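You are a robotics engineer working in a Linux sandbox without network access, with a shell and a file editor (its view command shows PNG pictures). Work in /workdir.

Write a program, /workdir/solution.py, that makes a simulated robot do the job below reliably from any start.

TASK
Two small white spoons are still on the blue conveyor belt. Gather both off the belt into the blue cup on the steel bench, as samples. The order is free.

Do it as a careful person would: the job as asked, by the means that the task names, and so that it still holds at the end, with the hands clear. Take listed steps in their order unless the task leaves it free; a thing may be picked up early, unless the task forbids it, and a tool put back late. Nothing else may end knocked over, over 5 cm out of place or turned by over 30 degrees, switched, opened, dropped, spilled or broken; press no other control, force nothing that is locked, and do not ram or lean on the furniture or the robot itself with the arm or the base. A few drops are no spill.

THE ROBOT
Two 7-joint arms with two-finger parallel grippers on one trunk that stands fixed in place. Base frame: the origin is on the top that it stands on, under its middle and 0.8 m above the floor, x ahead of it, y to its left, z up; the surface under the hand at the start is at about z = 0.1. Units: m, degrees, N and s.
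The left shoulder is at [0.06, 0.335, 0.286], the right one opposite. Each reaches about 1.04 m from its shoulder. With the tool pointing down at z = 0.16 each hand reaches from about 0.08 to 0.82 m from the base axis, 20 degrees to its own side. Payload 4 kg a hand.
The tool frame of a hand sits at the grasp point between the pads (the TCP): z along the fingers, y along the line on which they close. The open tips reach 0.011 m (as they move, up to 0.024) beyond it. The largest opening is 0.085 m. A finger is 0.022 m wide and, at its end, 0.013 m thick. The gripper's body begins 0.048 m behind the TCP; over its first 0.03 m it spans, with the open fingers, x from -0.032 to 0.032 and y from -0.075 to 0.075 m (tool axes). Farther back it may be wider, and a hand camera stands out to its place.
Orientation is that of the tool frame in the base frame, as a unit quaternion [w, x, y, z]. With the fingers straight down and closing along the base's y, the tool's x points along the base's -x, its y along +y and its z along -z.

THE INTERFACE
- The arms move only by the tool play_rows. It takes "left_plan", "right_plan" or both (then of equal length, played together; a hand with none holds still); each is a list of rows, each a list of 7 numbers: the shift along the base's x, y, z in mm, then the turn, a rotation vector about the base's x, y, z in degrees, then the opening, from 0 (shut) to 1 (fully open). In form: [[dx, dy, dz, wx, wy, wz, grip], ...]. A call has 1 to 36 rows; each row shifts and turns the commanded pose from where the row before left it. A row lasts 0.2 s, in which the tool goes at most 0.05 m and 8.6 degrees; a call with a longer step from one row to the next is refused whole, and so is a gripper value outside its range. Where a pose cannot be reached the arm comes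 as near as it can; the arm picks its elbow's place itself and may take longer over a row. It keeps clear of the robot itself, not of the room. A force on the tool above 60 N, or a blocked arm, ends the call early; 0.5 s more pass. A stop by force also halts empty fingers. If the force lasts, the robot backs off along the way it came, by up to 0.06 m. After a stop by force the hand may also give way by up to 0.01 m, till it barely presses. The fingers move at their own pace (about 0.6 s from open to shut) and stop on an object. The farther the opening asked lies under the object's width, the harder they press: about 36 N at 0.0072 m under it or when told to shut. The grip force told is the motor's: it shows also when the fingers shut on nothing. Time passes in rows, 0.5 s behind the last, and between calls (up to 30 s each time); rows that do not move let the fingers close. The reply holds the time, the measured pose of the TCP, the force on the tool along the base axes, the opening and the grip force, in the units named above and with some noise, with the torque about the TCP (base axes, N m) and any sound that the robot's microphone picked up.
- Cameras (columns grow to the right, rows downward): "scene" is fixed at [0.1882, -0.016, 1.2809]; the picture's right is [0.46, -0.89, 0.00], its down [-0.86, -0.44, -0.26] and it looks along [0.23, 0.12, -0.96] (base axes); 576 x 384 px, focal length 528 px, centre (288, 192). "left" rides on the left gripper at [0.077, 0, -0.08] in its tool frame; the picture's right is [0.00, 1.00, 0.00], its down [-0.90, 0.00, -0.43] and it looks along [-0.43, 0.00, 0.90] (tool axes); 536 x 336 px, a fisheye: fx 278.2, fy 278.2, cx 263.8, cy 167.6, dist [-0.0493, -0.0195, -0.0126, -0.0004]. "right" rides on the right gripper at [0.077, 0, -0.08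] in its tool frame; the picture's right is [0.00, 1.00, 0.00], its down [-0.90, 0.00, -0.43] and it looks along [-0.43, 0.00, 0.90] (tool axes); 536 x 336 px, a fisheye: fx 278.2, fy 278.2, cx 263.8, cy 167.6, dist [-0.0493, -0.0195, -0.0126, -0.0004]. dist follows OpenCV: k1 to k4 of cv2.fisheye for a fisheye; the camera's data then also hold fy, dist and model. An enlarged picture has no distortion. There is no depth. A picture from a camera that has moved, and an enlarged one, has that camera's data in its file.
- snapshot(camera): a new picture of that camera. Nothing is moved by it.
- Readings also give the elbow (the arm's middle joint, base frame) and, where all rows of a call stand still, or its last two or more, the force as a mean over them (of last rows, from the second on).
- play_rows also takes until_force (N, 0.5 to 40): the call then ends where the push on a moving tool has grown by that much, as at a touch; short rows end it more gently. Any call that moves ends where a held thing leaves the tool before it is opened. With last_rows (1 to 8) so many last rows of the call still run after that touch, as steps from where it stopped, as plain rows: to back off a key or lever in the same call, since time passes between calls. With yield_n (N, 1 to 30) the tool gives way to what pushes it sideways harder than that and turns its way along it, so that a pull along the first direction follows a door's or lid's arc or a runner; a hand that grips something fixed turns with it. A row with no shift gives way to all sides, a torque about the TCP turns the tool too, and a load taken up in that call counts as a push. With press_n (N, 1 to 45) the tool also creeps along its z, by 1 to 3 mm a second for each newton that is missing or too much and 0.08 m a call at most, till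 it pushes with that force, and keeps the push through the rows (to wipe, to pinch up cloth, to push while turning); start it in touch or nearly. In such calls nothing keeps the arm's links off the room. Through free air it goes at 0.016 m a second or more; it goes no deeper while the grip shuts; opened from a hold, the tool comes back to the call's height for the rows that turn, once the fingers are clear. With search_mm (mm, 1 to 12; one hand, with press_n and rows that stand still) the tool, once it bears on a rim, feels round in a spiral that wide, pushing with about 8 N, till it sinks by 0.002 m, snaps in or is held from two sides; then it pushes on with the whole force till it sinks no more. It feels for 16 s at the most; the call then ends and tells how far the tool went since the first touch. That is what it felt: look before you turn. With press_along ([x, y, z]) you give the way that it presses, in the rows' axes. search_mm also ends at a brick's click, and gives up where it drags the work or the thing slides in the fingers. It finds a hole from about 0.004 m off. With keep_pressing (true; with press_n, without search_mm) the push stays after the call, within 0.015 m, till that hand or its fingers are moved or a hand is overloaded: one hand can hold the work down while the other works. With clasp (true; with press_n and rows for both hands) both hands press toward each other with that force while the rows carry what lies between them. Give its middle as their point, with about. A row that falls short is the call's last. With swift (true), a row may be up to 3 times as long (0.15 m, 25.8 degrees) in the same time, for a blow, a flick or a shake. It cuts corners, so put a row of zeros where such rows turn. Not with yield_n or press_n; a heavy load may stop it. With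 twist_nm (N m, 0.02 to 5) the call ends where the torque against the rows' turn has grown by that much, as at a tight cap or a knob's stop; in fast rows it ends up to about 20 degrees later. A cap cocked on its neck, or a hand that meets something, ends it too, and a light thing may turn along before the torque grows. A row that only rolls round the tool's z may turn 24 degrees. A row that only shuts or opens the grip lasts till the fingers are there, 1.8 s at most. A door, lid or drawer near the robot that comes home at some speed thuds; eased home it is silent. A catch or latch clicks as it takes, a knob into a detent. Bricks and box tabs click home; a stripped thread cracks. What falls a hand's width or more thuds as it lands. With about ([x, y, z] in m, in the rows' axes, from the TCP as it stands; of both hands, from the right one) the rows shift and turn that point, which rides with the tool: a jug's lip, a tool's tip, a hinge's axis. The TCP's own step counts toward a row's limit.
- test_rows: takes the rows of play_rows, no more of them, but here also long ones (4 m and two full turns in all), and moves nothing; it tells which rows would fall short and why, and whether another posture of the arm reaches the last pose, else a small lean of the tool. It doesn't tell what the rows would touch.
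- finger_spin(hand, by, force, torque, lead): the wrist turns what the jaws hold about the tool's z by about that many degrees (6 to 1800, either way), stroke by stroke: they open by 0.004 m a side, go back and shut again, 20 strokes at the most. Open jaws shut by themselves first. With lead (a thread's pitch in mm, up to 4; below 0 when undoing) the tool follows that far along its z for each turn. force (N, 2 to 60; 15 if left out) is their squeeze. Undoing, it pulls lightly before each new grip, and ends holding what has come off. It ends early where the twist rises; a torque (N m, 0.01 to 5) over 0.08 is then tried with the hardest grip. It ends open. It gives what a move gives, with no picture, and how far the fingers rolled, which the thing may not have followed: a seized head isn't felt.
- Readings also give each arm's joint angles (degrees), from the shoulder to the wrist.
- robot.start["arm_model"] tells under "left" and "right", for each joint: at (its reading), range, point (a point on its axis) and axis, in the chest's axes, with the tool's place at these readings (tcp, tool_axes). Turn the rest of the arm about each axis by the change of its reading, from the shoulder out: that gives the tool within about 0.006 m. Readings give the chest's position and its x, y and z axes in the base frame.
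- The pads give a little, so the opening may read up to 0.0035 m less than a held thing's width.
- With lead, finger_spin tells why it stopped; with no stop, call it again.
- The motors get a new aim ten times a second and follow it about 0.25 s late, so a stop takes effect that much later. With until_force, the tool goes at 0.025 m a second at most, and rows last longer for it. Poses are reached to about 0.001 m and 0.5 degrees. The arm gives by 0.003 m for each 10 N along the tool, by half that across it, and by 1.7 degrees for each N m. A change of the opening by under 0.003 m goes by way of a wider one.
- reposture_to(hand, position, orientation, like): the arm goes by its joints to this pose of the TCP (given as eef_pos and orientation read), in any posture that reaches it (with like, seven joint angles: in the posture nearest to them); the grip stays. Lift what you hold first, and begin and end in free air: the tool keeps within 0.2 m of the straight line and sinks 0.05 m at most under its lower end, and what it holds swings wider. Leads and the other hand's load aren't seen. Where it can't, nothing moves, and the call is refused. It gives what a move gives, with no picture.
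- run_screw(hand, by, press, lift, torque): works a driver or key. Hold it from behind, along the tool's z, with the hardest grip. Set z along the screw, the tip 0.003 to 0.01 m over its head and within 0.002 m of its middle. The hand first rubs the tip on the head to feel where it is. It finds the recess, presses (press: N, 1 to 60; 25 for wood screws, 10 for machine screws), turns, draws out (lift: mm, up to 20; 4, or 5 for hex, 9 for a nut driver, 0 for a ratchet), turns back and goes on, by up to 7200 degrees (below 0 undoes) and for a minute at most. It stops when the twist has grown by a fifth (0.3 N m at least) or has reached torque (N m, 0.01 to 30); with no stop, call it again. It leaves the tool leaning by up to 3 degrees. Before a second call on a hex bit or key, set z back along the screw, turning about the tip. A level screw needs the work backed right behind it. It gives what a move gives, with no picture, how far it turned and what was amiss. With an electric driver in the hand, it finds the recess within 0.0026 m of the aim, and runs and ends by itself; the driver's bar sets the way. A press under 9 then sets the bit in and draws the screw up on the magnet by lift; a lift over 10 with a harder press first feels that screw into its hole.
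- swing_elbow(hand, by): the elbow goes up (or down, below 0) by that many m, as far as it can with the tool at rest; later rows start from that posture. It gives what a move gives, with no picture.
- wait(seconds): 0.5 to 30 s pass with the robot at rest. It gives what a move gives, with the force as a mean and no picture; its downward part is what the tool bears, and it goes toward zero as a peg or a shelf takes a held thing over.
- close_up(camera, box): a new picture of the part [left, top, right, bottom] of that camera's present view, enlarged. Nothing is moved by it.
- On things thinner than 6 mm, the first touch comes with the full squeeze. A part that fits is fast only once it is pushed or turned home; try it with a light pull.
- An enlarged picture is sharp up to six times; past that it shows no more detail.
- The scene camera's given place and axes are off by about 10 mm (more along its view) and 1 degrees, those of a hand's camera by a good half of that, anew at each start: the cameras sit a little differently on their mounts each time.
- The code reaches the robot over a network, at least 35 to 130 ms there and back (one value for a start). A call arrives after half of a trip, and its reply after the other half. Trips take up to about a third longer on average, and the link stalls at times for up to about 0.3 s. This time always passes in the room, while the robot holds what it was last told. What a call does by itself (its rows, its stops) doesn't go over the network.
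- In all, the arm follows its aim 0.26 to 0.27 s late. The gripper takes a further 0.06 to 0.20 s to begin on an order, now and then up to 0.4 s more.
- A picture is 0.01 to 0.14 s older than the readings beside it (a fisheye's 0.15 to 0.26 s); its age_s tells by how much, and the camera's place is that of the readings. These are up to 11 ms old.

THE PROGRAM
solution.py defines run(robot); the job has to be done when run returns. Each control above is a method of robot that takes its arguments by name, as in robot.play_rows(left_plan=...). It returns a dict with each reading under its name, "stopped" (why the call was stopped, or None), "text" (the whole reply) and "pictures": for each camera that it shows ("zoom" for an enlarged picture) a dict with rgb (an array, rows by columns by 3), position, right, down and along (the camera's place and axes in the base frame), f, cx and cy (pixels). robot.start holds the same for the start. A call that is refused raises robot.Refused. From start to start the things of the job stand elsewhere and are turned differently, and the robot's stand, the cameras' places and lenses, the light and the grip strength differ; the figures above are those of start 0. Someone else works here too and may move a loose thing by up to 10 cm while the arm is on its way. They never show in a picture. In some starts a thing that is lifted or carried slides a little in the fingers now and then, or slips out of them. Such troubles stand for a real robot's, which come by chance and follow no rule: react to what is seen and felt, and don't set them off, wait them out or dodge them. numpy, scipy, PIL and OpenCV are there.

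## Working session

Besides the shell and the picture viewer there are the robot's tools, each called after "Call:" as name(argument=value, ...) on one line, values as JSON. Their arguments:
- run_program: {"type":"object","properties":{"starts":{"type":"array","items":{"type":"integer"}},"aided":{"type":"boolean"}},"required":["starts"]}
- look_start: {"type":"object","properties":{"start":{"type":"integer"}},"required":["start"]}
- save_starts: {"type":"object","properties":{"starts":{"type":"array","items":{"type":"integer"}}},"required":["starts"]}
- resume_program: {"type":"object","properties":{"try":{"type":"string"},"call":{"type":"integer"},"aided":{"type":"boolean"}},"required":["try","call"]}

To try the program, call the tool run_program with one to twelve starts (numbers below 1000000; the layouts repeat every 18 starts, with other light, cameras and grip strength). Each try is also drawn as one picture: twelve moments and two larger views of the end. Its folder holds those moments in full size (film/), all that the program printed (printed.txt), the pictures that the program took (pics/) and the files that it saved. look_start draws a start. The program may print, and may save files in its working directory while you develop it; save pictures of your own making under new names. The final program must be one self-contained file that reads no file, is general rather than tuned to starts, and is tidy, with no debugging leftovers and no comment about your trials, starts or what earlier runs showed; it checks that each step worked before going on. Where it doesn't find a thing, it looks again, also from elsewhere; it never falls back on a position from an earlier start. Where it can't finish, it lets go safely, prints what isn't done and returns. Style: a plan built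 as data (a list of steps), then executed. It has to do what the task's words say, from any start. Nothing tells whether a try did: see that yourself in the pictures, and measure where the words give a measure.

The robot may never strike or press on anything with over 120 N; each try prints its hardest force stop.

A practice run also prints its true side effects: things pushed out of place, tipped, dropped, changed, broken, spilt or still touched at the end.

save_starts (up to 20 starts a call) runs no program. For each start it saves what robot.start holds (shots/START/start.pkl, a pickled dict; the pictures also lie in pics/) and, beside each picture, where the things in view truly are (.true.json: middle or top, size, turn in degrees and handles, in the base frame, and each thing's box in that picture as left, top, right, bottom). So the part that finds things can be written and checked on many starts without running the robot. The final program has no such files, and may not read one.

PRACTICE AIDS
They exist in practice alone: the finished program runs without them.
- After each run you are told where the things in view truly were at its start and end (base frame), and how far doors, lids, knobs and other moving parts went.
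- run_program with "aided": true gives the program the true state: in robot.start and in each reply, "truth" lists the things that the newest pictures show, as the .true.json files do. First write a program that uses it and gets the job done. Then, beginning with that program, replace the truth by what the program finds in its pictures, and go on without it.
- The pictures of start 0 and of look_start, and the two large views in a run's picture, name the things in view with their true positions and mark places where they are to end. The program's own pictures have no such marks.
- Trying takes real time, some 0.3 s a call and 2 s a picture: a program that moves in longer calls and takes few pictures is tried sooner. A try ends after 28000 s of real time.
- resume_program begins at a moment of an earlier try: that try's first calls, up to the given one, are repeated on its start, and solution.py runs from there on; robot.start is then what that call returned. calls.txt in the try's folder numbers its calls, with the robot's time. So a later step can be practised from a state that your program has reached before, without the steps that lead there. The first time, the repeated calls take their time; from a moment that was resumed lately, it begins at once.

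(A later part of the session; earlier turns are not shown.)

Call:
run_program(starts=[0,1], aided=true)

```text
start 0: the program ran to its end; ended at 145 s after 98 calls; force stops 0; side effects: none; picture: runs/012_start0/film.png
truly, at the start (base frame, m): plastic spoon middle [0.538, 0.012, 0.103], turned 22.0 degrees; sample cup middle [0.409, 0.185, 0.028], turned -28.0 degrees; plastic spoon middle [0.67, 0.046, 0.103], turned -35.0 degrees; encoder arm middle [0.331, 0.132, 0.129], turned to -0.0 degrees (shut 0.0, open 100.0); measuring wheel middle [0.315, 0.094, 0.132], turned to -0.0 degrees (shut 0.0, open 360.0); tub lid middle [0.3, 0.405, 0.056], turned -90.0 degrees; pressure knob middle [0.5, 0.534, 0.232], turned to 180.0 degrees (shut 0.0, open 180.0); batch tub middle [0.3, 0.405, 0.029], turned -90.0 degrees; catch tray middle [0.254, -0.071, 0.025], turned -90.0 degrees; sensor cable middle [0.642, -0.403, 0.14]; scorched spoon middle [0.329, -0.345, 0.007], turned -93.0 degrees; air shut-off valve middle [0.5, 0.6, 0.231], turned to 90.0 degrees (shut 0.0, open 90.0); valve cable middle [0.733, 0.38, 0.088]; air hose middle [0.771, 0.375, 0.151]; inspection dish middle [0.295, -0.375, 0.008], turned -90.0 degrees; condensate cup middle [0.5, 0.539, 0.035], turned -90.0 degrees
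truly, at the end (base frame, m): plastic spoon middle [0.417, 0.183, 0.014], turned 3.0 degrees; sample cup middle [0.409, 0.185, 0.028], turned -28.0 degrees; plastic spoon middle [0.408, 0.188, 0.007], turned -79.0 degrees; air shut-off valve middle [0.5, 0.6, 0.231], turned to 90.0 degrees (shut 0.0, open 90.0); pressure knob middle [0.5, 0.534, 0.232], turned to 180.0 degrees (shut 0.0, open 180.0); sensor cable middle [0.642, -0.403, 0.14]; scorched spoon middle [0.329, -0.345, 0.007], turned -93.0 degrees; spray bottle trigger middle [0.517, 0.784, 0.225], turned to -0.0 degrees (shut 0.0, open 20.0); inspection dish middle [0.295, -0.375, 0.008], turned -90.0 degrees; main switch middle [0.321, -0.505, 0.082], turned to 90.0 degrees (shut 0.0, open 90.0); scorched spoon middle [0.264, -0.406, 0.007], turned 86.0 degrees; catch tray middle [0.254, -0.071, 0.025], turned -90.0 degrees; scrap cup middle [0.175, -0.385, 0.028], turned -90.0 degrees; measuring wheel middle [0.315, 0.094, 0.132], turned to -0.0 degrees (shut 0.0, open 360.0); bench scale middle [0.23, 0.55, 0.021], turned -90.0 degrees; pre-inked stamp middle [0.29, 0.75, 0.038], turned -90.0 degrees
truly, parts that move: encoder arm turns from 0 (shut) to 100 (open) degrees: -0 at the start, -0 to -0 on the way, -0 at the end; measuring wheel turns from 0 (shut) to 360 (open) degrees: -0 at the start, -0 to -0 on the way, -0 at the end; pressure knob turns from 0 (shut) to 180 (open) degrees: 180 at the start, 180 to 180 on the way, 180 at the end; air shut-off valve turns from 0 (shut) to 90 (open) degrees: 90 at the start, 90 to 90 on the way, 90 at the end; spray bottle trigger turns from 0 (shut) to 20 (open) degrees: -0 at the start, -0 to -0 on the way, -0 at the end; tare key slides from 0 (shut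) to 2 (open) mm: -0 at the start, -0 to -0 on the way, -0 at the end; front pusher slides from 0 (shut) to 60 (open) mm: 0 at the start, 0 to 0 on the way, 0 at the end; rear pusher slides from 0 (shut) to 60 (open) mm: 0 at the start, 0 to 0 on the way, 0 at the end
put spoon 1 in the cup: the spoon is no longer where it was
Both spoons are in the cup and the belt is clear.

start 1: the program ran to its end; ended at 214 s after 1113 calls; force stops 0; side effects: none; picture: runs/012_start1/film.png
truly, at the start (base frame, m): plastic spoon middle [0.588, -0.038, 0.103], turned 22.0 degrees; sample cup middle [0.139, 0.003, 0.028], turned 12.0 degrees; plastic spoon middle [0.522, -0.039, 0.103], turned -87.0 degrees; encoder arm middle [0.381, 0.081, 0.129], turned to -0.0 degrees (shut 0.0, open 100.0); measuring wheel middle [0.365, 0.044, 0.132], turned to -0.0 degrees (shut 0.0, open 360.0); tub lid middle [0.35, 0.355, 0.056], turned -90.0 degrees; catch tray middle [0.304, -0.121, 0.025], turned -90.0 degrees; pressure knob middle [0.55, 0.484, 0.232], turned to 180.0 degrees (shut 0.0, open 180.0); batch tub middle [0.35, 0.355, 0.029], turned -90.0 degrees; scorched spoon middle [0.379, -0.395, 0.007], turned -93.0 degrees; air shut-off valve middle [0.55, 0.55, 0.231], turned to 90.0 degrees (shut 0.0, open 90.0); inspection dish middle [0.345, -0.425, 0.008], turned -90.0 degrees; sensor cable middle [0.692, -0.453, 0.14]; scorched spoon middle [0.314, -0.456, 0.007], turned 86.0 degrees
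truly, at the end (base frame, m): plastic spoon middle [0.631, 0.01, 0.103], turned 15.0 degrees; sample cup middle [0.139, 0.003, 0.028], turned 12.0 degrees; plastic spoon middle [0.139, -0.005, 0.007], turned -57.0 degrees; encoder arm middle [0.381, 0.081, 0.129], turned to -0.0 degrees (shut 0.0, open 100.0); measuring wheel middle [0.365, 0.044, 0.132], turned to -0.0 degrees (shut 0.0, open 360.0); air shut-off valve middle [0.55, 0.55, 0.231], turned to 90.0 degrees (shut 0.0, open 90.0); pressure knob middle [0.55, 0.484, 0.232], turned to 180.0 degrees (shut 0.0, open 180.0); spray bottle trigger middle [0.568, 0.734, 0.225], turned to -0.0 degrees (shut 0.0, open 20.0); front pusher middle [0.85, 0.218, 0.072], slid to 0.0 (shut 0.0, open 0.06); sensor cable middle [0.861, 0.264, 0.125]; reject tray middle [0.9, 0.102, 0.02], turned -90.0 degrees; air hose middle [0.821, 0.325, 0.151]; valve cable middle [0.783, 0.33, 0.088]; pre-inked stamp middle [0.34, 0.7, 0.038], turned -90.0 degrees; bench scale middle [0.28, 0.5, 0.021], turned -90.0 degrees; marker pen middle [0.39, 0.62, 0.009], turned -10.0 degrees
truly, parts that move: encoder arm turns from 0 (shut) to 100 (open) degrees: -0 at the start, -0 to -0 on the way, -0 at the end; measuring wheel turns from 0 (shut) to 360 (open) degrees: -0 at the start, -0 to -0 on the way, -0 at the end; pressure knob turns from 0 (shut) to 180 (open) degrees: 180 at the start, 180 to 180 on the way, 180 at the end; air shut-off valve turns from 0 (shut) to 90 (open) degrees: 90 at the start, 90 to 90 on the way, 90 at the end; spray bottle trigger turns from 0 (shut) to 20 (open) degrees: -0 at the start, -0 to -0 on the way, -0 at the end; front pusher slides from 0 (shut) to 60 (open) mm: 0 at the start, 0 to 0 on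 the way, 0 at the end; tare key slides from 0 (shut) to 2 (open) mm: -0 at the start, -0 to -0 on the way, -0 at the end; main switch turns from 0 (shut) to 90 (open) degrees: 90 at the start, 90 to 90 on the way, 90 at the end
put spoon 2 in the cup: the fingers shut on nothing
put spoon 2 in the cup: the spoon did not slide into the open
put spoon 2 in the cup: the spoon did not slide into the open
put spoon 2 in the cup: no spoon was found outside the cup
put spoon 2 in the cup: no spoon was found outside the cup
put spoon 2 in the cup: no spoon was found outside the cup
put spoon 2 in the cup: no spoon was found outside the cup
put spoon 2 in the cup: no spoon was found outside the cup
put spoon 2 in the cup: no spoon was found outside the cup
put spoon 2 in the cup: no spoon was found outside the cup
put spoon 2 in the cup: no spoon was found outside the cup
put spoon 2 in the cup: no spoon was found outside the cup
put spoon 2 in the cup: no spoon was found outside the cup
put spoon 2 in the cup: no spoon was found outside the cup
put spoon 2 in the cup: no spoon was found outside the cup
put spoon 2 in the cup: no spoon was found outside the cup
Not done: put spoon 2 in the cup; see that no spoon is left on the belt
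```

```bash
cd /workdir && cut -c1-260 runs/012_start0/trace.txt
```

```text
park_spare_arm
   3.5 l n14 [0.303, 0.6247, 0.4197] w 0.0852 j7 162.3 F [-0.5, -0.5, -0.2]  
  end park_spare_arm cpu 0.0 leads [] cup None white None in 0
locate_belt
   snap 1 scene [([0.538, 0.012, 0.103], 22.0, 180), ([0.409, 0.185, 0.028], -28.0, 0), ([0.67, 0.046, 0.103], -35.0, 0)]
  end locate_belt cpu 1.0 leads [] cup None white None in 0
survey_belt
   7.0 r n9 [0.4173, -0.0945, 0.2997] w 0.0852 j7 100.9 F [-0.8, 0.7, -0.2]  
   snap 2 right [([0.538, 0.012, 0.103], 22.0, 180), ([0.409, 0.185, 0.028], -28.0, 0), ([0.67, 0.046, 0.103], -35.0, 0)]
   13.0 r n11 [0.5024, 0.0622, 0.3006] w 0.0852 j7 41.8 F [0.5, -1.2, 0.4]  
   snap 3 right [([0.538, 0.012, 0.103], 22.0, 180), ([0.409, 0.185, 0.028], -28.0, 0), ([0.67, 0.046, 0.103], -35.0, 0)]
   19.5 r n15 [0.4976, -0.0526, 0.299] w 0.0852 j7 -31.8 F [0.4, 0.4, -0.2]  
   snap 4 right [([0.538, 0.012, 0.103], 22.0, 180), ([0.409, 0.185, 0.028], -28.0, 0), ([0.67, 0.046, 0.103], -35.0, 0)]
  end survey_belt cpu 8.1 leads [([0.5365, 0.0101], 21, 0.1, False, 0.92), ([0.4144, -0.2117], 175, 0.1, True, 0.62), ([0.6693, 0.0473], 326, 0.1, True, 0.82)] cup None white None in 0 Belt(near=np.float64(0.29400000000000015), left=np.float64(0.10500000000000
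find_cup
   snap 5 scene [([0.538, 0.012, 0.103], 22.0, 180), ([0.409, 0.185, 0.028], -28.0, 0), ([0.67, 0.046, 0.103], -35.0, 0)]
   25.7 r n15 [0.391, 0.1421, 0.2105] w 0.0852 j7 25.3 F [0.1, 0.3, 0.5]  
   snap 6 right [([0.538, 0.012, 0.103], 22.0, 180), ([0.409, 0.185, 0.028], -28.0, 0), ([0.67, 0.046, 0.103], -35.0, 0)]
   27.6 r n5 [0.4106, 0.1217, 0.2108] w 0.0852 j7 28.7 F [0.1, -0.6, -0.1]  
   snap 7 right [([0.538, 0.012, 0.103], 22.0, 180), ([0.409, 0.185, 0.028], -28.0, 0), ([0.67, 0.046, 0.103], -35.0, 0)]
  end find_cup cpu 0.3 leads [([0.5365, 0.0101], 21, 0.1, False, 0.92), ([0.4144, -0.2117], 175, 0.1, True, 0.62), ([0.6693, 0.0473], 326, 0.1, True, 0.82)] cup [0.4115 0.1839] white 0.0 in 0
count_cup
  end count_cup cpu 0.0 leads [([0.5365, 0.0101], 21, 0.1, False, 0.92), ([0.4144, -0.2117], 175, 0.1, True, 0.62), ([0.6693, 0.0473], 326, 0.1, True, 0.82)] cup [0.4115 0.1839] white 0.0 in 0
find_spoon
confirm Spoon(xy=array([0.5365, 0.0101]), yaw=np.float64(21.422506727157618), surface=0.1, face_up=False, score=np.float32(0.9232781), scale=np.float64(1.0076290307399236))
   30.2 r n9 [0.5578, -0.0478, 0.1999] w 0.0852 j7 70.0 F [-0.9, 0.3, -0.3]  
   snap 8 right [([0.538, 0.012, 0.103], 22.0, 180), ([0.409, 0.185, 0.028], -28.0, 0), ([0.67, 0.046, 0.103], -35.0, 0)]
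  end confirm cpu 1.1 leads [([0.538, 0.0115], 21, 0.1, False, 0.94), ([0.4144, -0.2117], 175, 0.1, True, 0.62), ([0.6693, 0.0473], 326, 0.1, True, 0.82)] cup [0.4115 0.1839] white 0.0 in 0 Belt(near=np.float64(0.29400000000000015), left=np.float64(0.105000000
  end find_spoon cpu 1.1 leads [([0.538, 0.0115], 21, 0.1, False, 0.94), ([0.4144, -0.2117], 175, 0.1, True, 0.62), ([0.6693, 0.0473], 326, 0.1, True, 0.82)] cup [0.4115 0.1839] white 0.0 in 0
make_room
  end make_room cpu 0.0 leads [([0.538, 0.0115], 21, 0.1, False, 0.94), ([0.4144, -0.2117], 175, 0.1, True, 0.62), ([0.6693, 0.0473], 326, 0.1, True, 0.82)] cup [0.4115 0.1839] white 0.0 in 0
grip_spoon
   33.2 r n5 [0.5314, 0.0097, 0.1531] w 0.0612 j7 63.1 F [-0.4, 0.9, -1.1]  
   34.4 r n3 [0.5319, 0.0088, 0.1341] w 0.0612 j7 63.0 F [0.2, 0.8, 0.4]  
   snap 9 right [([0.459, 0.051, 0.103], 15.0, 180), ([0.409, 0.185, 0.028], -28.0, 0), ([0.67, 0.046, 0.103], -35.0, 0)]
confirm Spoon(xy=array([0.538 , 0.0115]), yaw=np.float64(21.47453605235613), surface=0.1, face_up=False, score=np.float32(0.94037014), scale=np.float64(1.0119339794209312))
   35.8 r n3 [0.5318, 0.0085, 0.1464] w 0.0612 j7 63.2 F [0.2, -0.3, 0.3]  
   37.5 r n5 [0.5619, -0.0462, 0.2017] w 0.0852 j7 70.5 F [-0.6, -0.5, 0.4]  
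   snap 10 right [([0.459, 0.051, 0.103], 15.0, 180), ([0.409, 0.185, 0.028], -28.0, 0), ([0.67, 0.046, 0.103], -35.0, 0)]
  end confirm cpu 1.3 leads [([0.4144, -0.2117], 175, 0.1, True, 0.62), ([0.6693, 0.0473], 326, 0.1, True, 0.82)] cup [0.4115 0.1839] white 0.0 in 0 Belt(near=np.float64(0.29400000000000015), left=np.float64(0.10500000000000098), right=np.float64(-0.2449999999
  HITCH the spoon is no longer where it was
  end grip_spoon cpu 1.4 leads [([0.4144, -0.2117], 175, 0.1, True, 0.62), ([0.6693, 0.0473], 326, 0.1, True, 0.82)] cup [0.4115 0.1839] white 0.0 in 0
count_cup
  end count_cup cpu 0.0 leads [([0.4144, -0.2117], 175, 0.1, True, 0.62), ([0.6693, 0.0473], 326, 0.1, True, 0.82)] cup [0.4115 0.1839] white 0.0 in 0
find_spoon
confirm Spoon(xy=array([0.6693, 0.0473]), yaw=np.float64(326.03356913359613), surface=0.1, face_up=True, score=np.float32(0.82321006), scale=np.float64(1.0352166470031177))
   41.2 r n8 [0.6645, -0.0135, 0.2001] w 0.0852 j7 54.0 F [-0.2, 0.8, 0.4]  
   snap 11 right [([0.459, 0.051, 0.103], 15.0, 180), ([0.409, 0.185, 0.028], -28.0, 0), ([0.67, 0.046, 0.103], -35.0, 0)]
  end confirm cpu 1.3 leads [([0.67, 0.0455], 325, 0.1, True, 0.84), ([0.4144, -0.2117], 175, 0.1, True, 0.62)] cup [0.4115 0.1839] white 0.0 in 0 Belt(near=np.float64(0.29400000000000015), left=np.float64(0.10500000000000098), right=np.float64(-0.244999999999
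  end find_spoon cpu 1.3 leads [([0.67, 0.0455], 325, 0.1, True, 0.84), ([0.4144, -0.2117], 175, 0.1, True, 0.62)] cup [0.4115 0.1839] white 0.0 in 0
make_room
  end make_room cpu 0.0 leads [([0.67, 0.0455], 325, 0.1, True, 0.84), ([0.4144, -0.2117], 175, 0.1, True, 0.62)] cup [0.4115 0.1839] white 0.0 in 0
grip_spoon
   45.8 r n11 [0.6744, 0.0411, 0.1619] w 0.0432 j7 109.0 F [1.1, 0.3, -0.4]  
   47.0 r n3 [0.6742, 0.0438, 0.1371] w 0.0432 j7 109.0 F [-0.3, 0.6, 0.1]  
   snap 12 right [([0.459, 0.051, 0.103], 15.0, 180), ([0.409, 0.185, 0.028], -28.0, 0), ([0.67, 0.046, 0.103], -35.0, 0)]
   49.4 r n11 [0.6749, 0.0432, 0.1232] w 0.0432 j7 109.0 F [0.6, 0.4, 1.1] {'until_force': 3} stopped in row 7 (right hand): the force on the tool changed by as muc
   50.6 r n3 [0.674, 0.0423, 0.1253] w 0.0432 j7 109.2 F [0.9, 0.6, -1.0]  
   52.2 r n3 [0.674, 0.0423, 0.1253] w 0.0248 j7 109.2 F [0.6, 0.0, 0.5]  
   53.6 r n4 [0.6735, 0.0406, 0.1439] w 0.0248 j7 108.8 F [-0.1, 0.6, -0.8]  
  end grip_spoon cpu 0.3 leads [([0.4144, -0.2117], 175, 0.1, True, 0.62)] cup [0.4115 0.1839] white 0.0 in 0
carry_spoon
   58.1 r n19 [0.4104, 0.1857, 0.1865] w 0.0248 j7 28.4 F [0.4, 0.6, -0.6]  
   snap 13 right [([0.459, 0.051, 0.103], 15.0, 180), ([0.409, 0.185, 0.028], -28.0, 0), ([0.41, 0.191, 0.165], -90.0, 3)]
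  end carry_spoon cpu 0.1 leads [([0.4144, -0.2117], 175, 0.1, True, 0.62)] cup [0.4099 0.1836] white 0.0 in 0
release_spoon
   66.0 r n36 [0.412, 0.1819, 0.0822] w 0.0248 j7 27.4 F [0.6, 0.7, -0.9] {'until_force': 3} 
   67.6 r n5 [0.412, 0.1821, 0.073] w 0.0248 j7 27.4 F [-0.5, 0.0, 0.3] {'until_force': 3} 
   snap 14 right [([0.459, 0.051, 0.103], 15.0, 180), ([0.409, 0.185, 0.028], -28.0, 0), ([0.412, 0.188, 0.051], -90.0, 3)]
   69.3 r n3 [0.412, 0.1821, 0.0731] w 0.0326 j7 27.4 F [-0.3, 0.2, 1.0]  
   71.5 r n8 [0.4112, 0.1826, 0.1867] w 0.0326 j7 28.8 F [1.1, -0.4, -0.1]  
  end release_spoon cpu 0.1 leads [([0.4144, -0.2117], 175, 0.1, True, 0.62)] cup [0.4089 0.1839] white 0.0 in 0
count_cup
   72.8 r n3 [0.411, 0.1833, 0.2126] w 0.0326 j7 29.1 F [-0.5, -0.8, -0.2]  
   74.3 r n5 [0.4087, 0.1223, 0.2101] w 0.085 j7 30.8 F [0.2, 0.6, 0.2]  
   snap 15 right [([0.459, 0.051, 0.103], 15.0, 180), ([0.409, 0.185, 0.028], -28.0, 0), ([0.408, 0.188, 0.007], -78.0, 0)]
  end count_cup cpu 0.8 leads [([0.4144, -0.2117], 175, 0.1, True, 0.62)] cup [0.4107 0.1836] white 1.11 in 1
count_cup
  end count_cup cpu 0.0 leads [([0.4144, -0.2117], 175, 0.1, True, 0.62)] cup [0.4107 0.1836] white 1.11 in 1
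find_spoon
confirm Spoon(xy=array([ 0.4144, -0.2117]), yaw=np.float64(175.10952121293516), surface=0.1, face_up=True, score=np.float32(0.6245403), scale=np.float64(0.9895857873991094))
   78.5 r n13 [0.415, -0.2751, 0.2357] w 0.085 j7 78.3 F [-0.4, 0.5, 1.3]  
   snap 16 right [([0.459, 0.051, 0.103], 15.0, 180), ([0.409, 0.185, 0.028], -28.0, 0), ([0.408, 0.188, 0.007], -78.0, 0)]
  end confirm cpu 0.9 leads [] cup [0.4107 0.1836] white 1.11 in 1 Belt(near=np.float64(0.29400000000000015), left=np.float64(0.10500000000000098), right=np.float64(-0.24499999999999933)) [-0.003   0.0024  0.0006 -0.0061  0.0067  0.0014]
   81.1 r n5 [0.4142, -0.2288, 0.2287] w 0.085 j7 69.9 F [-0.2, -0.2, -0.6]  
   snap 17 right [([0.459, 0.051, 0.103], 15.0, 180), ([0.409, 0.185, 0.028], -28.0, 0), ([0.408, 0.188, 0.007], -78.0, 0)]
   85.3 r n10 [0.5359, -0.0049, 0.2316] w 0.085 j7 49.6 F [0.0, 0.0, 0.8]  
   snap 18 right [([0.459, 0.051, 0.103], 15.0, 180), ([0.409, 0.185, 0.028], -28.0, 0), ([0.408, 0.188, 0.007], -78.0, 0)]
confirm Spoon(xy=array([0.46  , 0.0506]), yaw=np.float64(14.722503206361589), surface=0.1, face_up=False, score=np.float32(0.8447264), scale=np.float64(1.0048060928745417))
   89.4 r n6 [0.4763, -0.0096, 0.2003] w 0.085 j7 58.0 F [-0.1, -0.1, 0.3]  
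   snap 19 right [([0.459, 0.051, 0.103], 15.0, 180), ([0.409, 0.185, 0.028], -28.0, 0), ([0.408, 0.188, 0.007], -78.0, 0)]
  end confirm cpu 0.9 leads [([0.459, 0.0503], 14, 0.1, False, 0.88)] cup [0.4107 0.1836] white 1.11 in 1 Belt(near=np.float64(0.29400000000000015), left=np.float64(0.10500000000000098), right=np.float64(-0.24499999999999933)) [-0.0031  0.0022  0.0009 -0.0066 
  end find_spoon cpu 5.5 leads [([0.459, 0.0503], 14, 0.1, False, 0.88)] cup [0.4107 0.1836] white 1.11 in 1
make_room
  end make_room cpu 0.0 leads [([0.459, 0.0503], 14, 0.1, False, 0.88)] cup [0.4107 0.1836] white 1.11 in 1
grip_spoon
   92.5 r n5 [0.4518, 0.0487, 0.186] w 0.0613 j7 52.2 F [0.3, 0.2, 0.5]  
   93.8 r n4 [0.4521, 0.0492, 0.1342] w 0.0613 j7 50.7 F [0.4, -0.2, 0.5]  
   snap 20 right [([0.459, 0.051, 0.103], 15.0, 180), ([0.409, 0.185, 0.028], -28.0, 0), ([0.408, 0.188, 0.007], -78.0, 0)]
   96.1 r n11 [0.454, 0.0472, 0.1188] w 0.0613 j7 51.1 F [-0.7, -0.1, 1.0] {'until_force': 3} stopped in row 7 (right hand): the force on the tool changed by as muc
   97.3 r n3 [0.452, 0.0495, 0.1257] w 0.0613 j7 49.3 F [-0.1, 0.4, 0.5]  
   98.9 r n3 [0.4517, 0.0494, 0.126] w 0.0376 j7 49.3 F [0.3, -0.2, -0.5]  
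   100.3 r n4 [0.4514, 0.0496, 0.1467] w 0.0376 j7 49.7 F [-0.5, -0.8, 0.7]  
  end grip_spoon cpu 0.2 leads [] cup [0.4107 0.1836] white 1.11 in 1
carry_spoon
   104.0 r n15 [0.4111, 0.1828, 0.1832] w 0.0376 j7 29.2 F [0.2, -0.4, -0.5]  
   snap 21 right [([0.418, 0.183, 0.16], 0.0, 178), ([0.409, 0.185, 0.028], -28.0, 0), ([0.408, 0.188, 0.007], -78.0, 0)]
  end carry_spoon cpu 0.1 leads [] cup [0.4103 0.1836] white 1.11 in 1
release_spoon
   111.9 r n36 [0.41, 0.1826, 0.0793] w 0.0376 j7 27.9 F [-0.5, 0.6, -0.6] {'until_force': 3} 
   113.3 r n4 [0.41, 0.1822, 0.0734] w 0.0376 j7 27.9 F [-0.3, 0.3, 0.2] {'until_force': 3} 
   snap 22 right [([0.417, 0.182, 0.05], 0.0, 178), ([0.409, 0.185, 0.028], -28.0, 0), ([0.408, 0.188, 0.007], -78.0, 0)]
   114.8 r n3 [0.4101, 0.1823, 0.0738] w 0.0449 j7 27.8 F [1.1, 0.5, 0.5]  
   117.0 r n8 [0.4106, 0.1814, 0.1838] w 0.0449 j7 29.1 F [-0.6, -1.5, -0.1]  
  end release_spoon cpu 0.1 leads [] cup [0.4086 0.1845] white 1.11 in 1
count_cup
   118.2 r n3 [0.4107, 0.1812, 0.211] w 0.0449 j7 29.4 F [-0.2, 0.6, 1.2]  
   119.8 r n5 [0.4074, 0.1228, 0.211] w 0.0848 j7 31.4 F [-0.3, -0.9, 0.2]  
   snap 23 right [([0.417, 0.183, 0.014], 3.0, 180), ([0.409, 0.185, 0.028], -28.0, 0), ([0.408, 0.188, 0.007], -79.0, 0)]
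  end count_cup cpu 1.0 leads [] cup [0.4101 0.183 ] white 1.6 in 2
check_belt
   123.7 r n11 [0.456, -0.1092, 0.2996] w 0.0848 j7 106.4 F [0.4, -1.2, -0.3]  
   snap 24 right [([0.417, 0.183, 0.014], 3.0, 180), ([0.409, 0.185, 0.028], -28.0, 0), ([0.408, 0.188, 0.007], -79.0, 0)]
   129.3 r n11 [0.5461, 0.0498, 0.2996] w 0.0848 j7 47.9 F [-0.5, -0.2, -1.1]  
   snap 25 right [([0.417, 0.183, 0.014], 3.0, 180), ([0.409, 0.185, 0.028], -28.0, 0), ([0.408, 0.188, 0.007], -79.0, 0)]
   135.9 r n15 [0.537, -0.0652, 0.299] w 0.0848 j7 -27.4 F [-0.4, -0.6, -0.7]  
   snap 26 right [([0.417, 0.183, 0.014], 3.0, 180), ([0.409, 0.185, 0.028], -28.0, 0), ([0.408, 0.188, 0.007], -79.0, 0)]
confirm Spoon(xy=array([ 0.4231, -0.1872]), yaw=np.float64(7.519193914447893), surface=0.1, face_up=True, score=np.float32(0.6329869), scale=np.float64(0.9773260807943982))
   142.6 r n16 [0.4317, -0.2489, 0.2377] w 0.0848 j7 80.8 F [0.4, -0.3, -0.8]  
   snap 27 right [([0.417, 0.183, 0.014], 3.0, 180), ([0.409, 0.185, 0.028], -28.0, 0), ([0.408, 0.188, 0.007], -79.0, 0)]
  end confirm cpu 1.0 leads [] cup [0.4101 0.183 ] white 1.6 in 2 Belt(near=np.float64(0.29400000000000015), left=np.float64(0.10500000000000098), right=np.float64(-0.24499999999999933)) [-0.0031  0.0022  0.0009 -0.0066  0.007   0.0014]
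  end check_belt cpu 9.3 leads [] cup [0.4101 0.183 ] white 1.6 in 2
stand_down
   144.8 r n3 [0.434, -0.2497, 0.279] w 0.0848 j7 81.8 F [0.8, 0.3, 0.8]  
  end stand_down cpu 0.0 leads [] cup [0.4101 0.183 ] white 1.6 in 2
```

```bash
cd /workdir && grep -v "test:" runs/012_start1/trace.txt | cut -c1-230 | sed -n 20,150p; grep -c "test:" runs/012_start1/trace.txt; grep "test:" runs/012_start1/trace.txt | cut -c1-200 | head -8
```

```text
   snap 7 right [([0.588, -0.038, 0.103], 22.0, 180), ([0.139, 0.003, 0.028], 12.0, 0), ([0.522, -0.039, 0.103], -87.0, 0)]
  end find_cup cpu 0.4 leads [([0.442, -0.2213], 31, 0.1, False, 0.65), ([0.4087, -0.1729], 196, 0.1, True, 0.65), ([0.585, -0.0375], 21, 0.1, False, 0.87), ([0.5208, -0.038], 273, 0.1, True, 0.88), ([0.5198, 0.0812], 206, 0.1, Fa
count_cup
  end count_cup cpu 0.0 leads [([0.442, -0.2213], 31, 0.1, False, 0.65), ([0.4087, -0.1729], 196, 0.1, True, 0.65), ([0.585, -0.0375], 21, 0.1, False, 0.87), ([0.5208, -0.038], 273, 0.1, True, 0.88), ([0.5198, 0.0812], 206, 0.1, F
find_spoon
confirm Spoon(xy=array([ 0.5208, -0.038 ]), yaw=np.float64(273.263946350504), surface=0.1, face_up=True, score=np.float32(0.87739336), scale=np.float64(1.0145474417860618))
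   31.4 r n12 [0.5223, -0.1009, 0.2048] w 0.0851 j7 56.4 F [0.0, 0.1, 0.0]  
   snap 8 right [([0.588, -0.038, 0.103], 22.0, 180), ([0.139, 0.003, 0.028], 12.0, 0), ([0.522, -0.039, 0.103], -87.0, 0)]
  end confirm cpu 1.3 leads [([0.5206, -0.0393], 273, 0.1, True, 0.9), ([0.5862, -0.0385], 22, 0.1, False, 0.94), ([0.442, -0.2213], 31, 0.1, False, 0.65), ([0.4087, -0.1729], 196, 0.1, True, 0.65), ([0.5198, 0.0812], 206, 0.1, Fa
  end find_spoon cpu 1.3 leads [([0.5206, -0.0393], 273, 0.1, True, 0.9), ([0.5862, -0.0385], 22, 0.1, False, 0.94), ([0.442, -0.2213], 31, 0.1, False, 0.65), ([0.4087, -0.1729], 196, 0.1, True, 0.65), ([0.5198, 0.0812], 206, 0.1,
make_room
  end make_room cpu 0.0 leads [([0.5206, -0.0393], 273, 0.1, True, 0.9), ([0.5862, -0.0385], 22, 0.1, False, 0.94), ([0.442, -0.2213], 31, 0.1, False, 0.65), ([0.4087, -0.1729], 196, 0.1, True, 0.65), ([0.5198, 0.0812], 206, 0.1, 
grip_spoon
   34.8 r n5 [0.5205, -0.0428, 0.1512] w 0.0432 j7 50.3 F [-0.7, -0.1, 0.6]  
   36.0 r n3 [0.5215, -0.0438, 0.1372] w 0.0432 j7 50.0 F [0.3, 0.6, 0.6]  
   snap 9 right [([0.588, -0.038, 0.103], 22.0, 180), ([0.139, 0.003, 0.028], 12.0, 0), ([0.522, -0.039, 0.103], -87.0, 0)]
   38.8 r n11 [0.5217, -0.0465, 0.1221] w 0.0432 j7 49.9 F [0.3, 0.1, 1.4] {'until_force': 3} stopped in row 7 (right hand): the force on the tool changed by as muc
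   40.0 r n3 [0.5215, -0.044, 0.123] w 0.0432 j7 49.8 F [-0.1, -0.8, -0.2]  
   41.6 r n3 [0.5214, -0.0442, 0.124] w 0.0253 j7 49.7 F [-0.2, 0.0, 3.2]  
   43.0 r n4 [0.5211, -0.0432, 0.1429] w 0.0253 j7 50.0 F [0.9, -0.6, 0.0]  
  end grip_spoon cpu 0.8 leads [([0.5862, -0.0385], 22, 0.1, False, 0.94), ([0.442, -0.2213], 31, 0.1, False, 0.65), ([0.4087, -0.1729], 196, 0.1, True, 0.65), ([0.5198, 0.0812], 206, 0.1, False, 0.71)] cup [0.1381 0.0021] white 0
carry_spoon
   49.2 r n27 [0.1355, 0.001, 0.1005] w 0.006 j7 -0.9 F [0.2, -0.8, -0.2]  
   snap 10 right [([0.588, -0.038, 0.103], 22.0, 180), ([0.139, 0.003, 0.028], 12.0, 0), ([0.135, 0.007, 0.096], -90.0, 91)]
  end carry_spoon cpu 0.2 leads [([0.5862, -0.0385], 22, 0.1, False, 0.94), ([0.442, -0.2213], 31, 0.1, False, 0.65), ([0.4087, -0.1729], 196, 0.1, True, 0.65), ([0.5198, 0.0812], 206, 0.1, False, 0.71)] cup [0.1383 0.0017] white 
release_spoon
   52.3 r n12 [0.1406, 0.0018, 0.0727] w 0.006 j7 -2.5 F [0.2, 0.1, 0.0] {'until_force': 3} 
   snap 11 right [([0.588, -0.038, 0.103], 22.0, 180), ([0.139, 0.003, 0.028], 12.0, 0), ([0.141, 0.008, 0.068], -90.0, 90)]
   54.0 r n3 [0.1406, 0.0019, 0.0727] w 0.0127 j7 -2.5 F [0.0, 0.0, 0.0]  
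   55.4 r n4 [0.1413, 0.0034, 0.0999] w 0.0127 j7 -0.4 F [-0.3, 0.1, -0.8]  
  end release_spoon cpu 0.0 leads [([0.5862, -0.0385], 22, 0.1, False, 0.94), ([0.442, -0.2213], 31, 0.1, False, 0.65), ([0.4087, -0.1729], 196, 0.1, True, 0.65), ([0.5198, 0.0812], 206, 0.1, False, 0.71)] cup [0.1382 0.0015] whit
count_cup
   56.7 r n3 [0.1414, 0.0036, 0.1426] w 0.0127 j7 2.8 F [0.5, -0.3, 0.0]  
   58.3 r n5 [0.1359, -0.0622, 0.2095] w 0.0852 j7 13.0 F [0.3, -0.8, 0.5]  
   snap 12 right [([0.588, -0.038, 0.103], 22.0, 180), ([0.139, 0.003, 0.028], 12.0, 0), ([0.139, -0.005, 0.007], -57.0, 180)]
  end count_cup cpu 1.4 leads [([0.5862, -0.0385], 22, 0.1, False, 0.94), ([0.442, -0.2213], 31, 0.1, False, 0.65), ([0.4087, -0.1729], 196, 0.1, True, 0.65), ([0.5198, 0.0812], 206, 0.1, False, 0.71)] cup [0.1377 0.002 ] white 0.
count_cup
  end count_cup cpu 0.0 leads [([0.5862, -0.0385], 22, 0.1, False, 0.94), ([0.442, -0.2213], 31, 0.1, False, 0.65), ([0.4087, -0.1729], 196, 0.1, True, 0.65), ([0.5198, 0.0812], 206, 0.1, False, 0.71)] cup [0.1377 0.002 ] white 0.
find_spoon
confirm Spoon(xy=array([ 0.5862, -0.0385]), yaw=np.float64(21.50559891561556), surface=0.1, face_up=False, score=np.float32(0.93779904), scale=np.float64(0.9956273359384481))
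   63.3 r n14 [0.6127, -0.095, 0.2023] w 0.0852 j7 83.4 F [-0.1, 0.5, -0.9]  
   snap 13 right [([0.588, -0.038, 0.103], 22.0, 180), ([0.139, 0.003, 0.028], 12.0, 0), ([0.139, -0.005, 0.007], -57.0, 180)]
  end confirm cpu 1.1 leads [([0.5859, -0.0388], 22, 0.1, False, 0.92), ([0.442, -0.2213], 31, 0.1, False, 0.65), ([0.4087, -0.1729], 196, 0.1, True, 0.65), ([0.5198, 0.0812], 206, 0.1, False, 0.71)] cup [0.1377 0.002 ] white 0.88
  end find_spoon cpu 1.1 leads [([0.5859, -0.0388], 22, 0.1, False, 0.92), ([0.442, -0.2213], 31, 0.1, False, 0.65), ([0.4087, -0.1729], 196, 0.1, True, 0.65), ([0.5198, 0.0812], 206, 0.1, False, 0.71)] cup [0.1377 0.002 ] white 0
make_room
  end make_room cpu 0.0 leads [([0.5859, -0.0388], 22, 0.1, False, 0.92), ([0.442, -0.2213], 31, 0.1, False, 0.65), ([0.4087, -0.1729], 196, 0.1, True, 0.65), ([0.5198, 0.0812], 206, 0.1, False, 0.71)] cup [0.1377 0.002 ] white 0.
grip_spoon
   66.3 r n5 [0.5791, -0.0408, 0.1541] w 0.0611 j7 77.0 F [0.5, 0.1, 0.1]  
   67.5 r n3 [0.5787, -0.0419, 0.1318] w 0.0611 j7 77.1 F [-0.1, -0.4, -0.9]  
   snap 14 right [([0.588, -0.038, 0.103], 22.0, 180), ([0.139, 0.003, 0.028], 12.0, 0), ([0.139, -0.005, 0.007], -57.0, 180)]
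   69.6 r n10 [0.5793, -0.042, 0.1202] w 0.0611 j7 77.0 F [-0.7, -0.9, 0.9] {'until_force': 3} stopped in row 7 (right hand): the force on the tool changed by as muc
   70.8 r n3 [0.5789, -0.042, 0.1279] w 0.0611 j7 76.6 F [0.3, -0.7, 0.0]  
   72.4 r n3 [0.5789, -0.042, 0.1277] w 0.0001 j7 76.6 F [-0.7, -0.3, 0.1]  
  HITCH the fingers shut on nothing
  end grip_spoon cpu 0.2 leads [([0.5859, -0.0388], 22, 0.1, False, 0.92), ([0.442, -0.2213], 31, 0.1, False, 0.65), ([0.4087, -0.1729], 196, 0.1, True, 0.65), ([0.5198, 0.0812], 206, 0.1, False, 0.71)] cup [0.1377 0.002 ] white 0
count_cup
  end count_cup cpu 0.0 leads [([0.5859, -0.0388], 22, 0.1, False, 0.92), ([0.442, -0.2213], 31, 0.1, False, 0.65), ([0.4087, -0.1729], 196, 0.1, True, 0.65), ([0.5198, 0.0812], 206, 0.1, False, 0.71)] cup [0.1377 0.002 ] white 0.
find_spoon
confirm Spoon(xy=array([ 0.4087, -0.1729]), yaw=np.float64(195.8486626084294), surface=0.1, face_up=True, score=np.float32(0.64938176), scale=np.float64(1.0818483267269792))
   73.8 r n3 [0.5763, -0.0424, 0.1705] w 0.0001 j7 76.9 F [0.5, -0.4, -0.3]  
   77.4 r n15 [0.3524, -0.19, 0.2] w 0.0855 j7 -8.0 F [-0.6, 0.7, 0.1]  
   snap 15 right [([0.614, -0.026, 0.103], 20.0, 180), ([0.139, 0.003, 0.028], 12.0, 0), ([0.139, -0.005, 0.007], -57.0, 180)]
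  end confirm cpu 1.0 leads [([0.5859, -0.0388], 22, 0.1, False, 0.92), ([0.442, -0.2213], 31, 0.1, False, 0.65), ([0.5198, 0.0812], 206, 0.1, False, 0.71)] cup [0.1377 0.002 ] white 0.88 in 1 Belt(near=np.float64(0.33400000000000
confirm Spoon(xy=array([ 0.442 , -0.2213]), yaw=np.float64(30.929993169886252), surface=0.1, face_up=False, score=np.float32(0.6482766), scale=np.float64(1.0235609159590389))
   82.5 r n17 [0.4717, -0.2742, 0.2354] w 0.0855 j7 113.1 F [0.8, 0.0, -0.6]  
   snap 16 right [([0.614, -0.026, 0.103], 20.0, 180), ([0.139, 0.003, 0.028], 12.0, 0), ([0.139, -0.005, 0.007], -57.0, 180)]
  end confirm cpu 0.9 leads [([0.5859, -0.0388], 22, 0.1, False, 0.92), ([0.5198, 0.0812], 206, 0.1, False, 0.71)] cup [0.1377 0.002 ] white 0.88 in 1 Belt(near=np.float64(0.3340000000000002), left=np.float64(0.05700000000000094),
confirm Spoon(xy=array([0.5198, 0.0812]), yaw=np.float64(206.4174356934556), surface=0.1, face_up=False, score=np.float32(0.70662963), scale=np.float64(1.0092143710556793))
   86.3 r n11 [0.5215, 0.0193, 0.1979] w 0.0855 j7 54.2 F [0.2, 0.7, -0.1]  
   snap 17 right [([0.614, -0.026, 0.103], 20.0, 180), ([0.139, 0.003, 0.028], 12.0, 0), ([0.139, -0.005, 0.007], -57.0, 180)]
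  end confirm cpu 0.9 leads [([0.6086, -0.0226], 21, 0.1, True, 0.74), ([0.5859, -0.0388], 22, 0.1, False, 0.92)] cup [0.1377 0.002 ] white 0.88 in 1 Belt(near=np.float64(0.3340000000000002), left=np.float64(0.05700000000000094), 
confirm Spoon(xy=array([ 0.6086, -0.0226]), yaw=np.float64(20.905645998229662), surface=0.1, face_up=True, score=np.float32(0.7419388), scale=np.float64(0.9774124580026368))
   89.4 r n7 [0.607, -0.0845, 0.204] w 0.0855 j7 67.0 F [0.2, -0.4, 0.0]  
   snap 18 right [([0.614, -0.026, 0.103], 20.0, 180), ([0.139, 0.003, 0.028], 12.0, 0), ([0.139, -0.005, 0.007], -57.0, 180)]
  end confirm cpu 0.9 leads [([0.6118, -0.0268], 20, 0.1, False, 0.96), ([0.5859, -0.0388], 22, 0.1, False, 0.92)] cup [0.1377 0.002 ] white 0.88 in 1 Belt(near=np.float64(0.3340000000000002), left=np.float64(0.05700000000000094),
  end find_spoon cpu 3.8 leads [([0.6118, -0.0268], 20, 0.1, False, 0.96), ([0.5859, -0.0388], 22, 0.1, False, 0.92)] cup [0.1377 0.002 ] white 0.88 in 1
make_room
   95.2 r n7 [0.6106, -0.0159, 0.1566] w 0.0001 j7 58.2 F [0.2, 1.4, 1.0]  
   97.3 r n3 [0.6117, -0.014, 0.1416] w 0.0001 j7 57.9 F [0.0, 0.3, -0.7]  
   99.2 r n12 [0.6117, -0.0148, 0.1294] w 0.0001 j7 57.2 F [0.1, -0.8, 1.3] {'until_force': 3} stopped in row 7 (right hand): the force on the tool changed by as muc
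   100.0 r n9 [0.6133, -0.0138, 0.1288] w 0.0001 j7 57.4 F [0.3, -0.7, 0.1] {'press_n': 5} 
   103.2 r n4 [0.6118, -0.0137, 0.1477] w 0.0001 j7 58.4 F [0.6, 0.7, 0.4]  
confirm Spoon(xy=array([ 0.6133, -0.0258]), yaw=np.float64(19.87190769022993), surface=0.1, face_up=False, score=np.float32(0.9602824), scale=np.float64(1.003370841294921))
   104.7 r n3 [0.6108, -0.0147, 0.1564] w 0.0001 j7 58.7 F [0.9, -0.5, -0.5]  
   107.7 r n12 [0.6681, -0.0567, 0.2014] w 0.0849 j7 127.4 F [-0.6, -0.5, 0.6]  
   snap 19 right [([0.614, -0.028, 0.103], 20.0, 180), ([0.139, 0.003, 0.028], 12.0, 0), ([0.139, -0.005, 0.007], -57.0, 180)]
  end confirm cpu 1.1 leads [([0.613, -0.029], 20, 0.1, False, 0.97), ([0.5859, -0.0388], 22, 0.1, False, 0.92)] cup [0.1377 0.002 ] white 0.88 in 1 Belt(near=np.float64(0.3340000000000002), left=np.float64(0.05700000000000094), r
  HITCH the spoon did not slide into the open
  end make_room cpu 1.4 leads [([0.613, -0.029], 20, 0.1, False, 0.97), ([0.5859, -0.0388], 22, 0.1, False, 0.92)] cup [0.1377 0.002 ] white 0.88 in 1
count_cup
  end count_cup cpu 0.0 leads [([0.613, -0.029], 20, 0.1, False, 0.97), ([0.5859, -0.0388], 22, 0.1, False, 0.92)] cup [0.1377 0.002 ] white 0.88 in 1
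find_spoon
confirm Spoon(xy=array([ 0.613, -0.029]), yaw=np.float64(19.673099742235795), surface=0.1, face_up=False, score=np.float32(0.9708079), scale=np.float64(1.0014022484753664))
   110.5 r n5 [0.6665, -0.0593, 0.1991] w 0.0849 j7 127.6 F [0.6, 0.9, 0.4]  
   snap 20 right [([0.614, -0.028, 0.103], 20.0, 180), ([0.139, 0.003, 0.028], 12.0, 0), ([0.139, -0.005, 0.007], -57.0, 180)]
  end confirm cpu 1.1 leads [([0.613, -0.0292], 20, 0.1, False, 0.97), ([0.5859, -0.0388], 22, 0.1, False, 0.92)] cup [0.1377 0.002 ] white 0.88 in 1 Belt(near=np.float64(0.3340000000000002), left=np.float64(0.05700000000000094), 
  end find_spoon cpu 1.1 leads [([0.613, -0.0292], 20, 0.1, False, 0.97), ([0.5859, -0.0388], 22, 0.1, False, 0.92)] cup [0.1377 0.002 ] white 0.88 in 1
make_room
   117.1 r n19 [0.62, -0.0362, 0.174] w 0.0 j7 16.3 F [1.1, 0.5, 0.2]  
   118.3 r n3 [0.6227, -0.0384, 0.1414] w 0.0 j7 17.9 F [-0.5, -0.4, 0.1]  
   120.2 r n12 [0.6228, -0.0384, 0.1291] w 0.0 j7 18.6 F [-0.4, -0.3, 0.3] {'until_force': 3} stopped in row 7 (right hand): the force on the tool changed by as muc
   122.0 r n10 [0.6439, 0.0004, 0.1283] w 0.0 j7 6.2 F [-0.4, -1.1, 3.4] {'press_n': 5} 
   124.8 r n4 [0.6416, 0.0012, 0.1448] w 0.0 j7 4.8 F [0.8, 0.1, 0.3]  
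confirm Spoon(xy=array([0.6354, 0.0089]), yaw=np.float64(19.824885364336232), surface=0.1, face_up=False, score=np.float32(0.9669042), scale=np.float64(0.9999254457280224))
  end confirm cpu 0.4 leads [([0.5859, -0.0388], 22, 0.1, False, 0.92)] cup [0.1377 0.002 ] white 0.88 in 1 Belt(near=np.float64(0.3340000000000002), left=np.float64(0.05700000000000094), right=np.float64(-0.29299999999999937)) [-
  HITCH the spoon did not slide into the open
  end make_room cpu 0.6 leads [([0.5859, -0.0388], 22, 0.1, False, 0.92)] cup [0.1377 0.002 ] white 0.88 in 1
count_cup
  end count_cup cpu 0.0 leads [([0.5859, -0.0388], 22, 0.1, False, 0.92)] cup [0.1377 0.002 ] white 0.88 in 1
find_spoon
confirm Spoon(xy=array([ 0.5859, -0.0388]), yaw=np.float64(21.953275801568356), surface=0.1, face_up=False, score=np.float32(0.9202733), scale=np.float64(1.00331468305213))
  end confirm cpu 0.5 leads [] cup [0.1377 0.002 ] white 0.88 in 1 Belt(near=np.float64(0.3340000000000002), left=np.float64(0.05700000000000094), right=np.float64(-0.29299999999999937)) [-0.0012 -0.0019  0.0123 -0.0036  0.0076 -0
  HITCH no spoon was found outside the cup
  end find_spoon cpu 1.2 leads [] cup [0.1377 0.002 ] white 0.88 in 1
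count_cup
  end count_cup cpu 0.0 leads [] cup [0.1377 0.002 ] white 0.88 in 1
find_spoon
  HITCH no spoon was found outside the cup
  end find_spoon cpu 0.7 leads [] cup [0.1377 0.002 ] white 0.88 in 1
count_cup
  end count_cup cpu 0.0 leads [] cup [0.1377 0.002 ] white 0.88 in 1
find_spoon
  HITCH no spoon was found outside the cup
  end find_spoon cpu 0.7 leads [] cup [0.1377 0.002 ] white 0.88 in 1
count_cup
  end count_cup cpu 0.0 leads [] cup [0.1377 0.002 ] white 0.88 in 1
find_spoon
  HITCH no spoon was found outside the cup
  end find_spoon cpu 0.7 leads [] cup [0.1377 0.002 ] white 0.88 in 1
count_cup
  end count_cup cpu 0.0 leads [] cup [0.1377 0.002 ] white 0.88 in 1
1029
   test: right hand would fall short: row 2, 3 (row 2: joint 6 at its end (1 is at the shoulder); short by 0.028 m and 12.0 degrees; no clear posture reaches the last pose from here; it does with the 
   test: right hand would fall short: row 3, 4 (row 3: joint 6 at its end (1 is at the shoulder); short by 0.028 m and 18.0 degrees; no clear posture reaches the last pose from here; it does with the 
   test: right hand would fall short: row 3, 4 (row 3: joint 6 at its end (1 is at the shoulder); short by 0.027 m and 27.0 degrees; no clear posture reaches the last pose from here; it does with the 
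   test: right hand would fall short: row 3, 4, 5 (row 3: joint 6 at its end (1 is at the shoulder); short by 0.005 m and 6.0 degrees; no clear posture reaches the last pose from here; it does with th
   test: right hand would fall short: row 3, 4, 5 (row 3: joint 6 at its end (1 is at the shoulder); short by 0.005 m and 6.0 degrees; no clear posture reaches the last pose from here; it does with th
   test: right hand would fall short: row 4, 5, 6 (row 4: joint 6 at its end (1 is at the shoulder); short by 0.012 m and 19.0 degrees; no clear posture reaches the last pose from here; it does with t
   test: right hand would fall short: row 5, 6, 7, 8 (row 5: joint 6 at its end (1 is at the shoulder); short by 0.007 m and 21.0 degrees; no clear posture reaches the last pose from here; it does wit
   test: right hand would fall short: row 4, 5, 6, 7 (row 4: joint 6 at its end (1 is at the shoulder); short by 0.002 m and 4.0 degrees; no clear posture reaches the last pose from here; it does with
```

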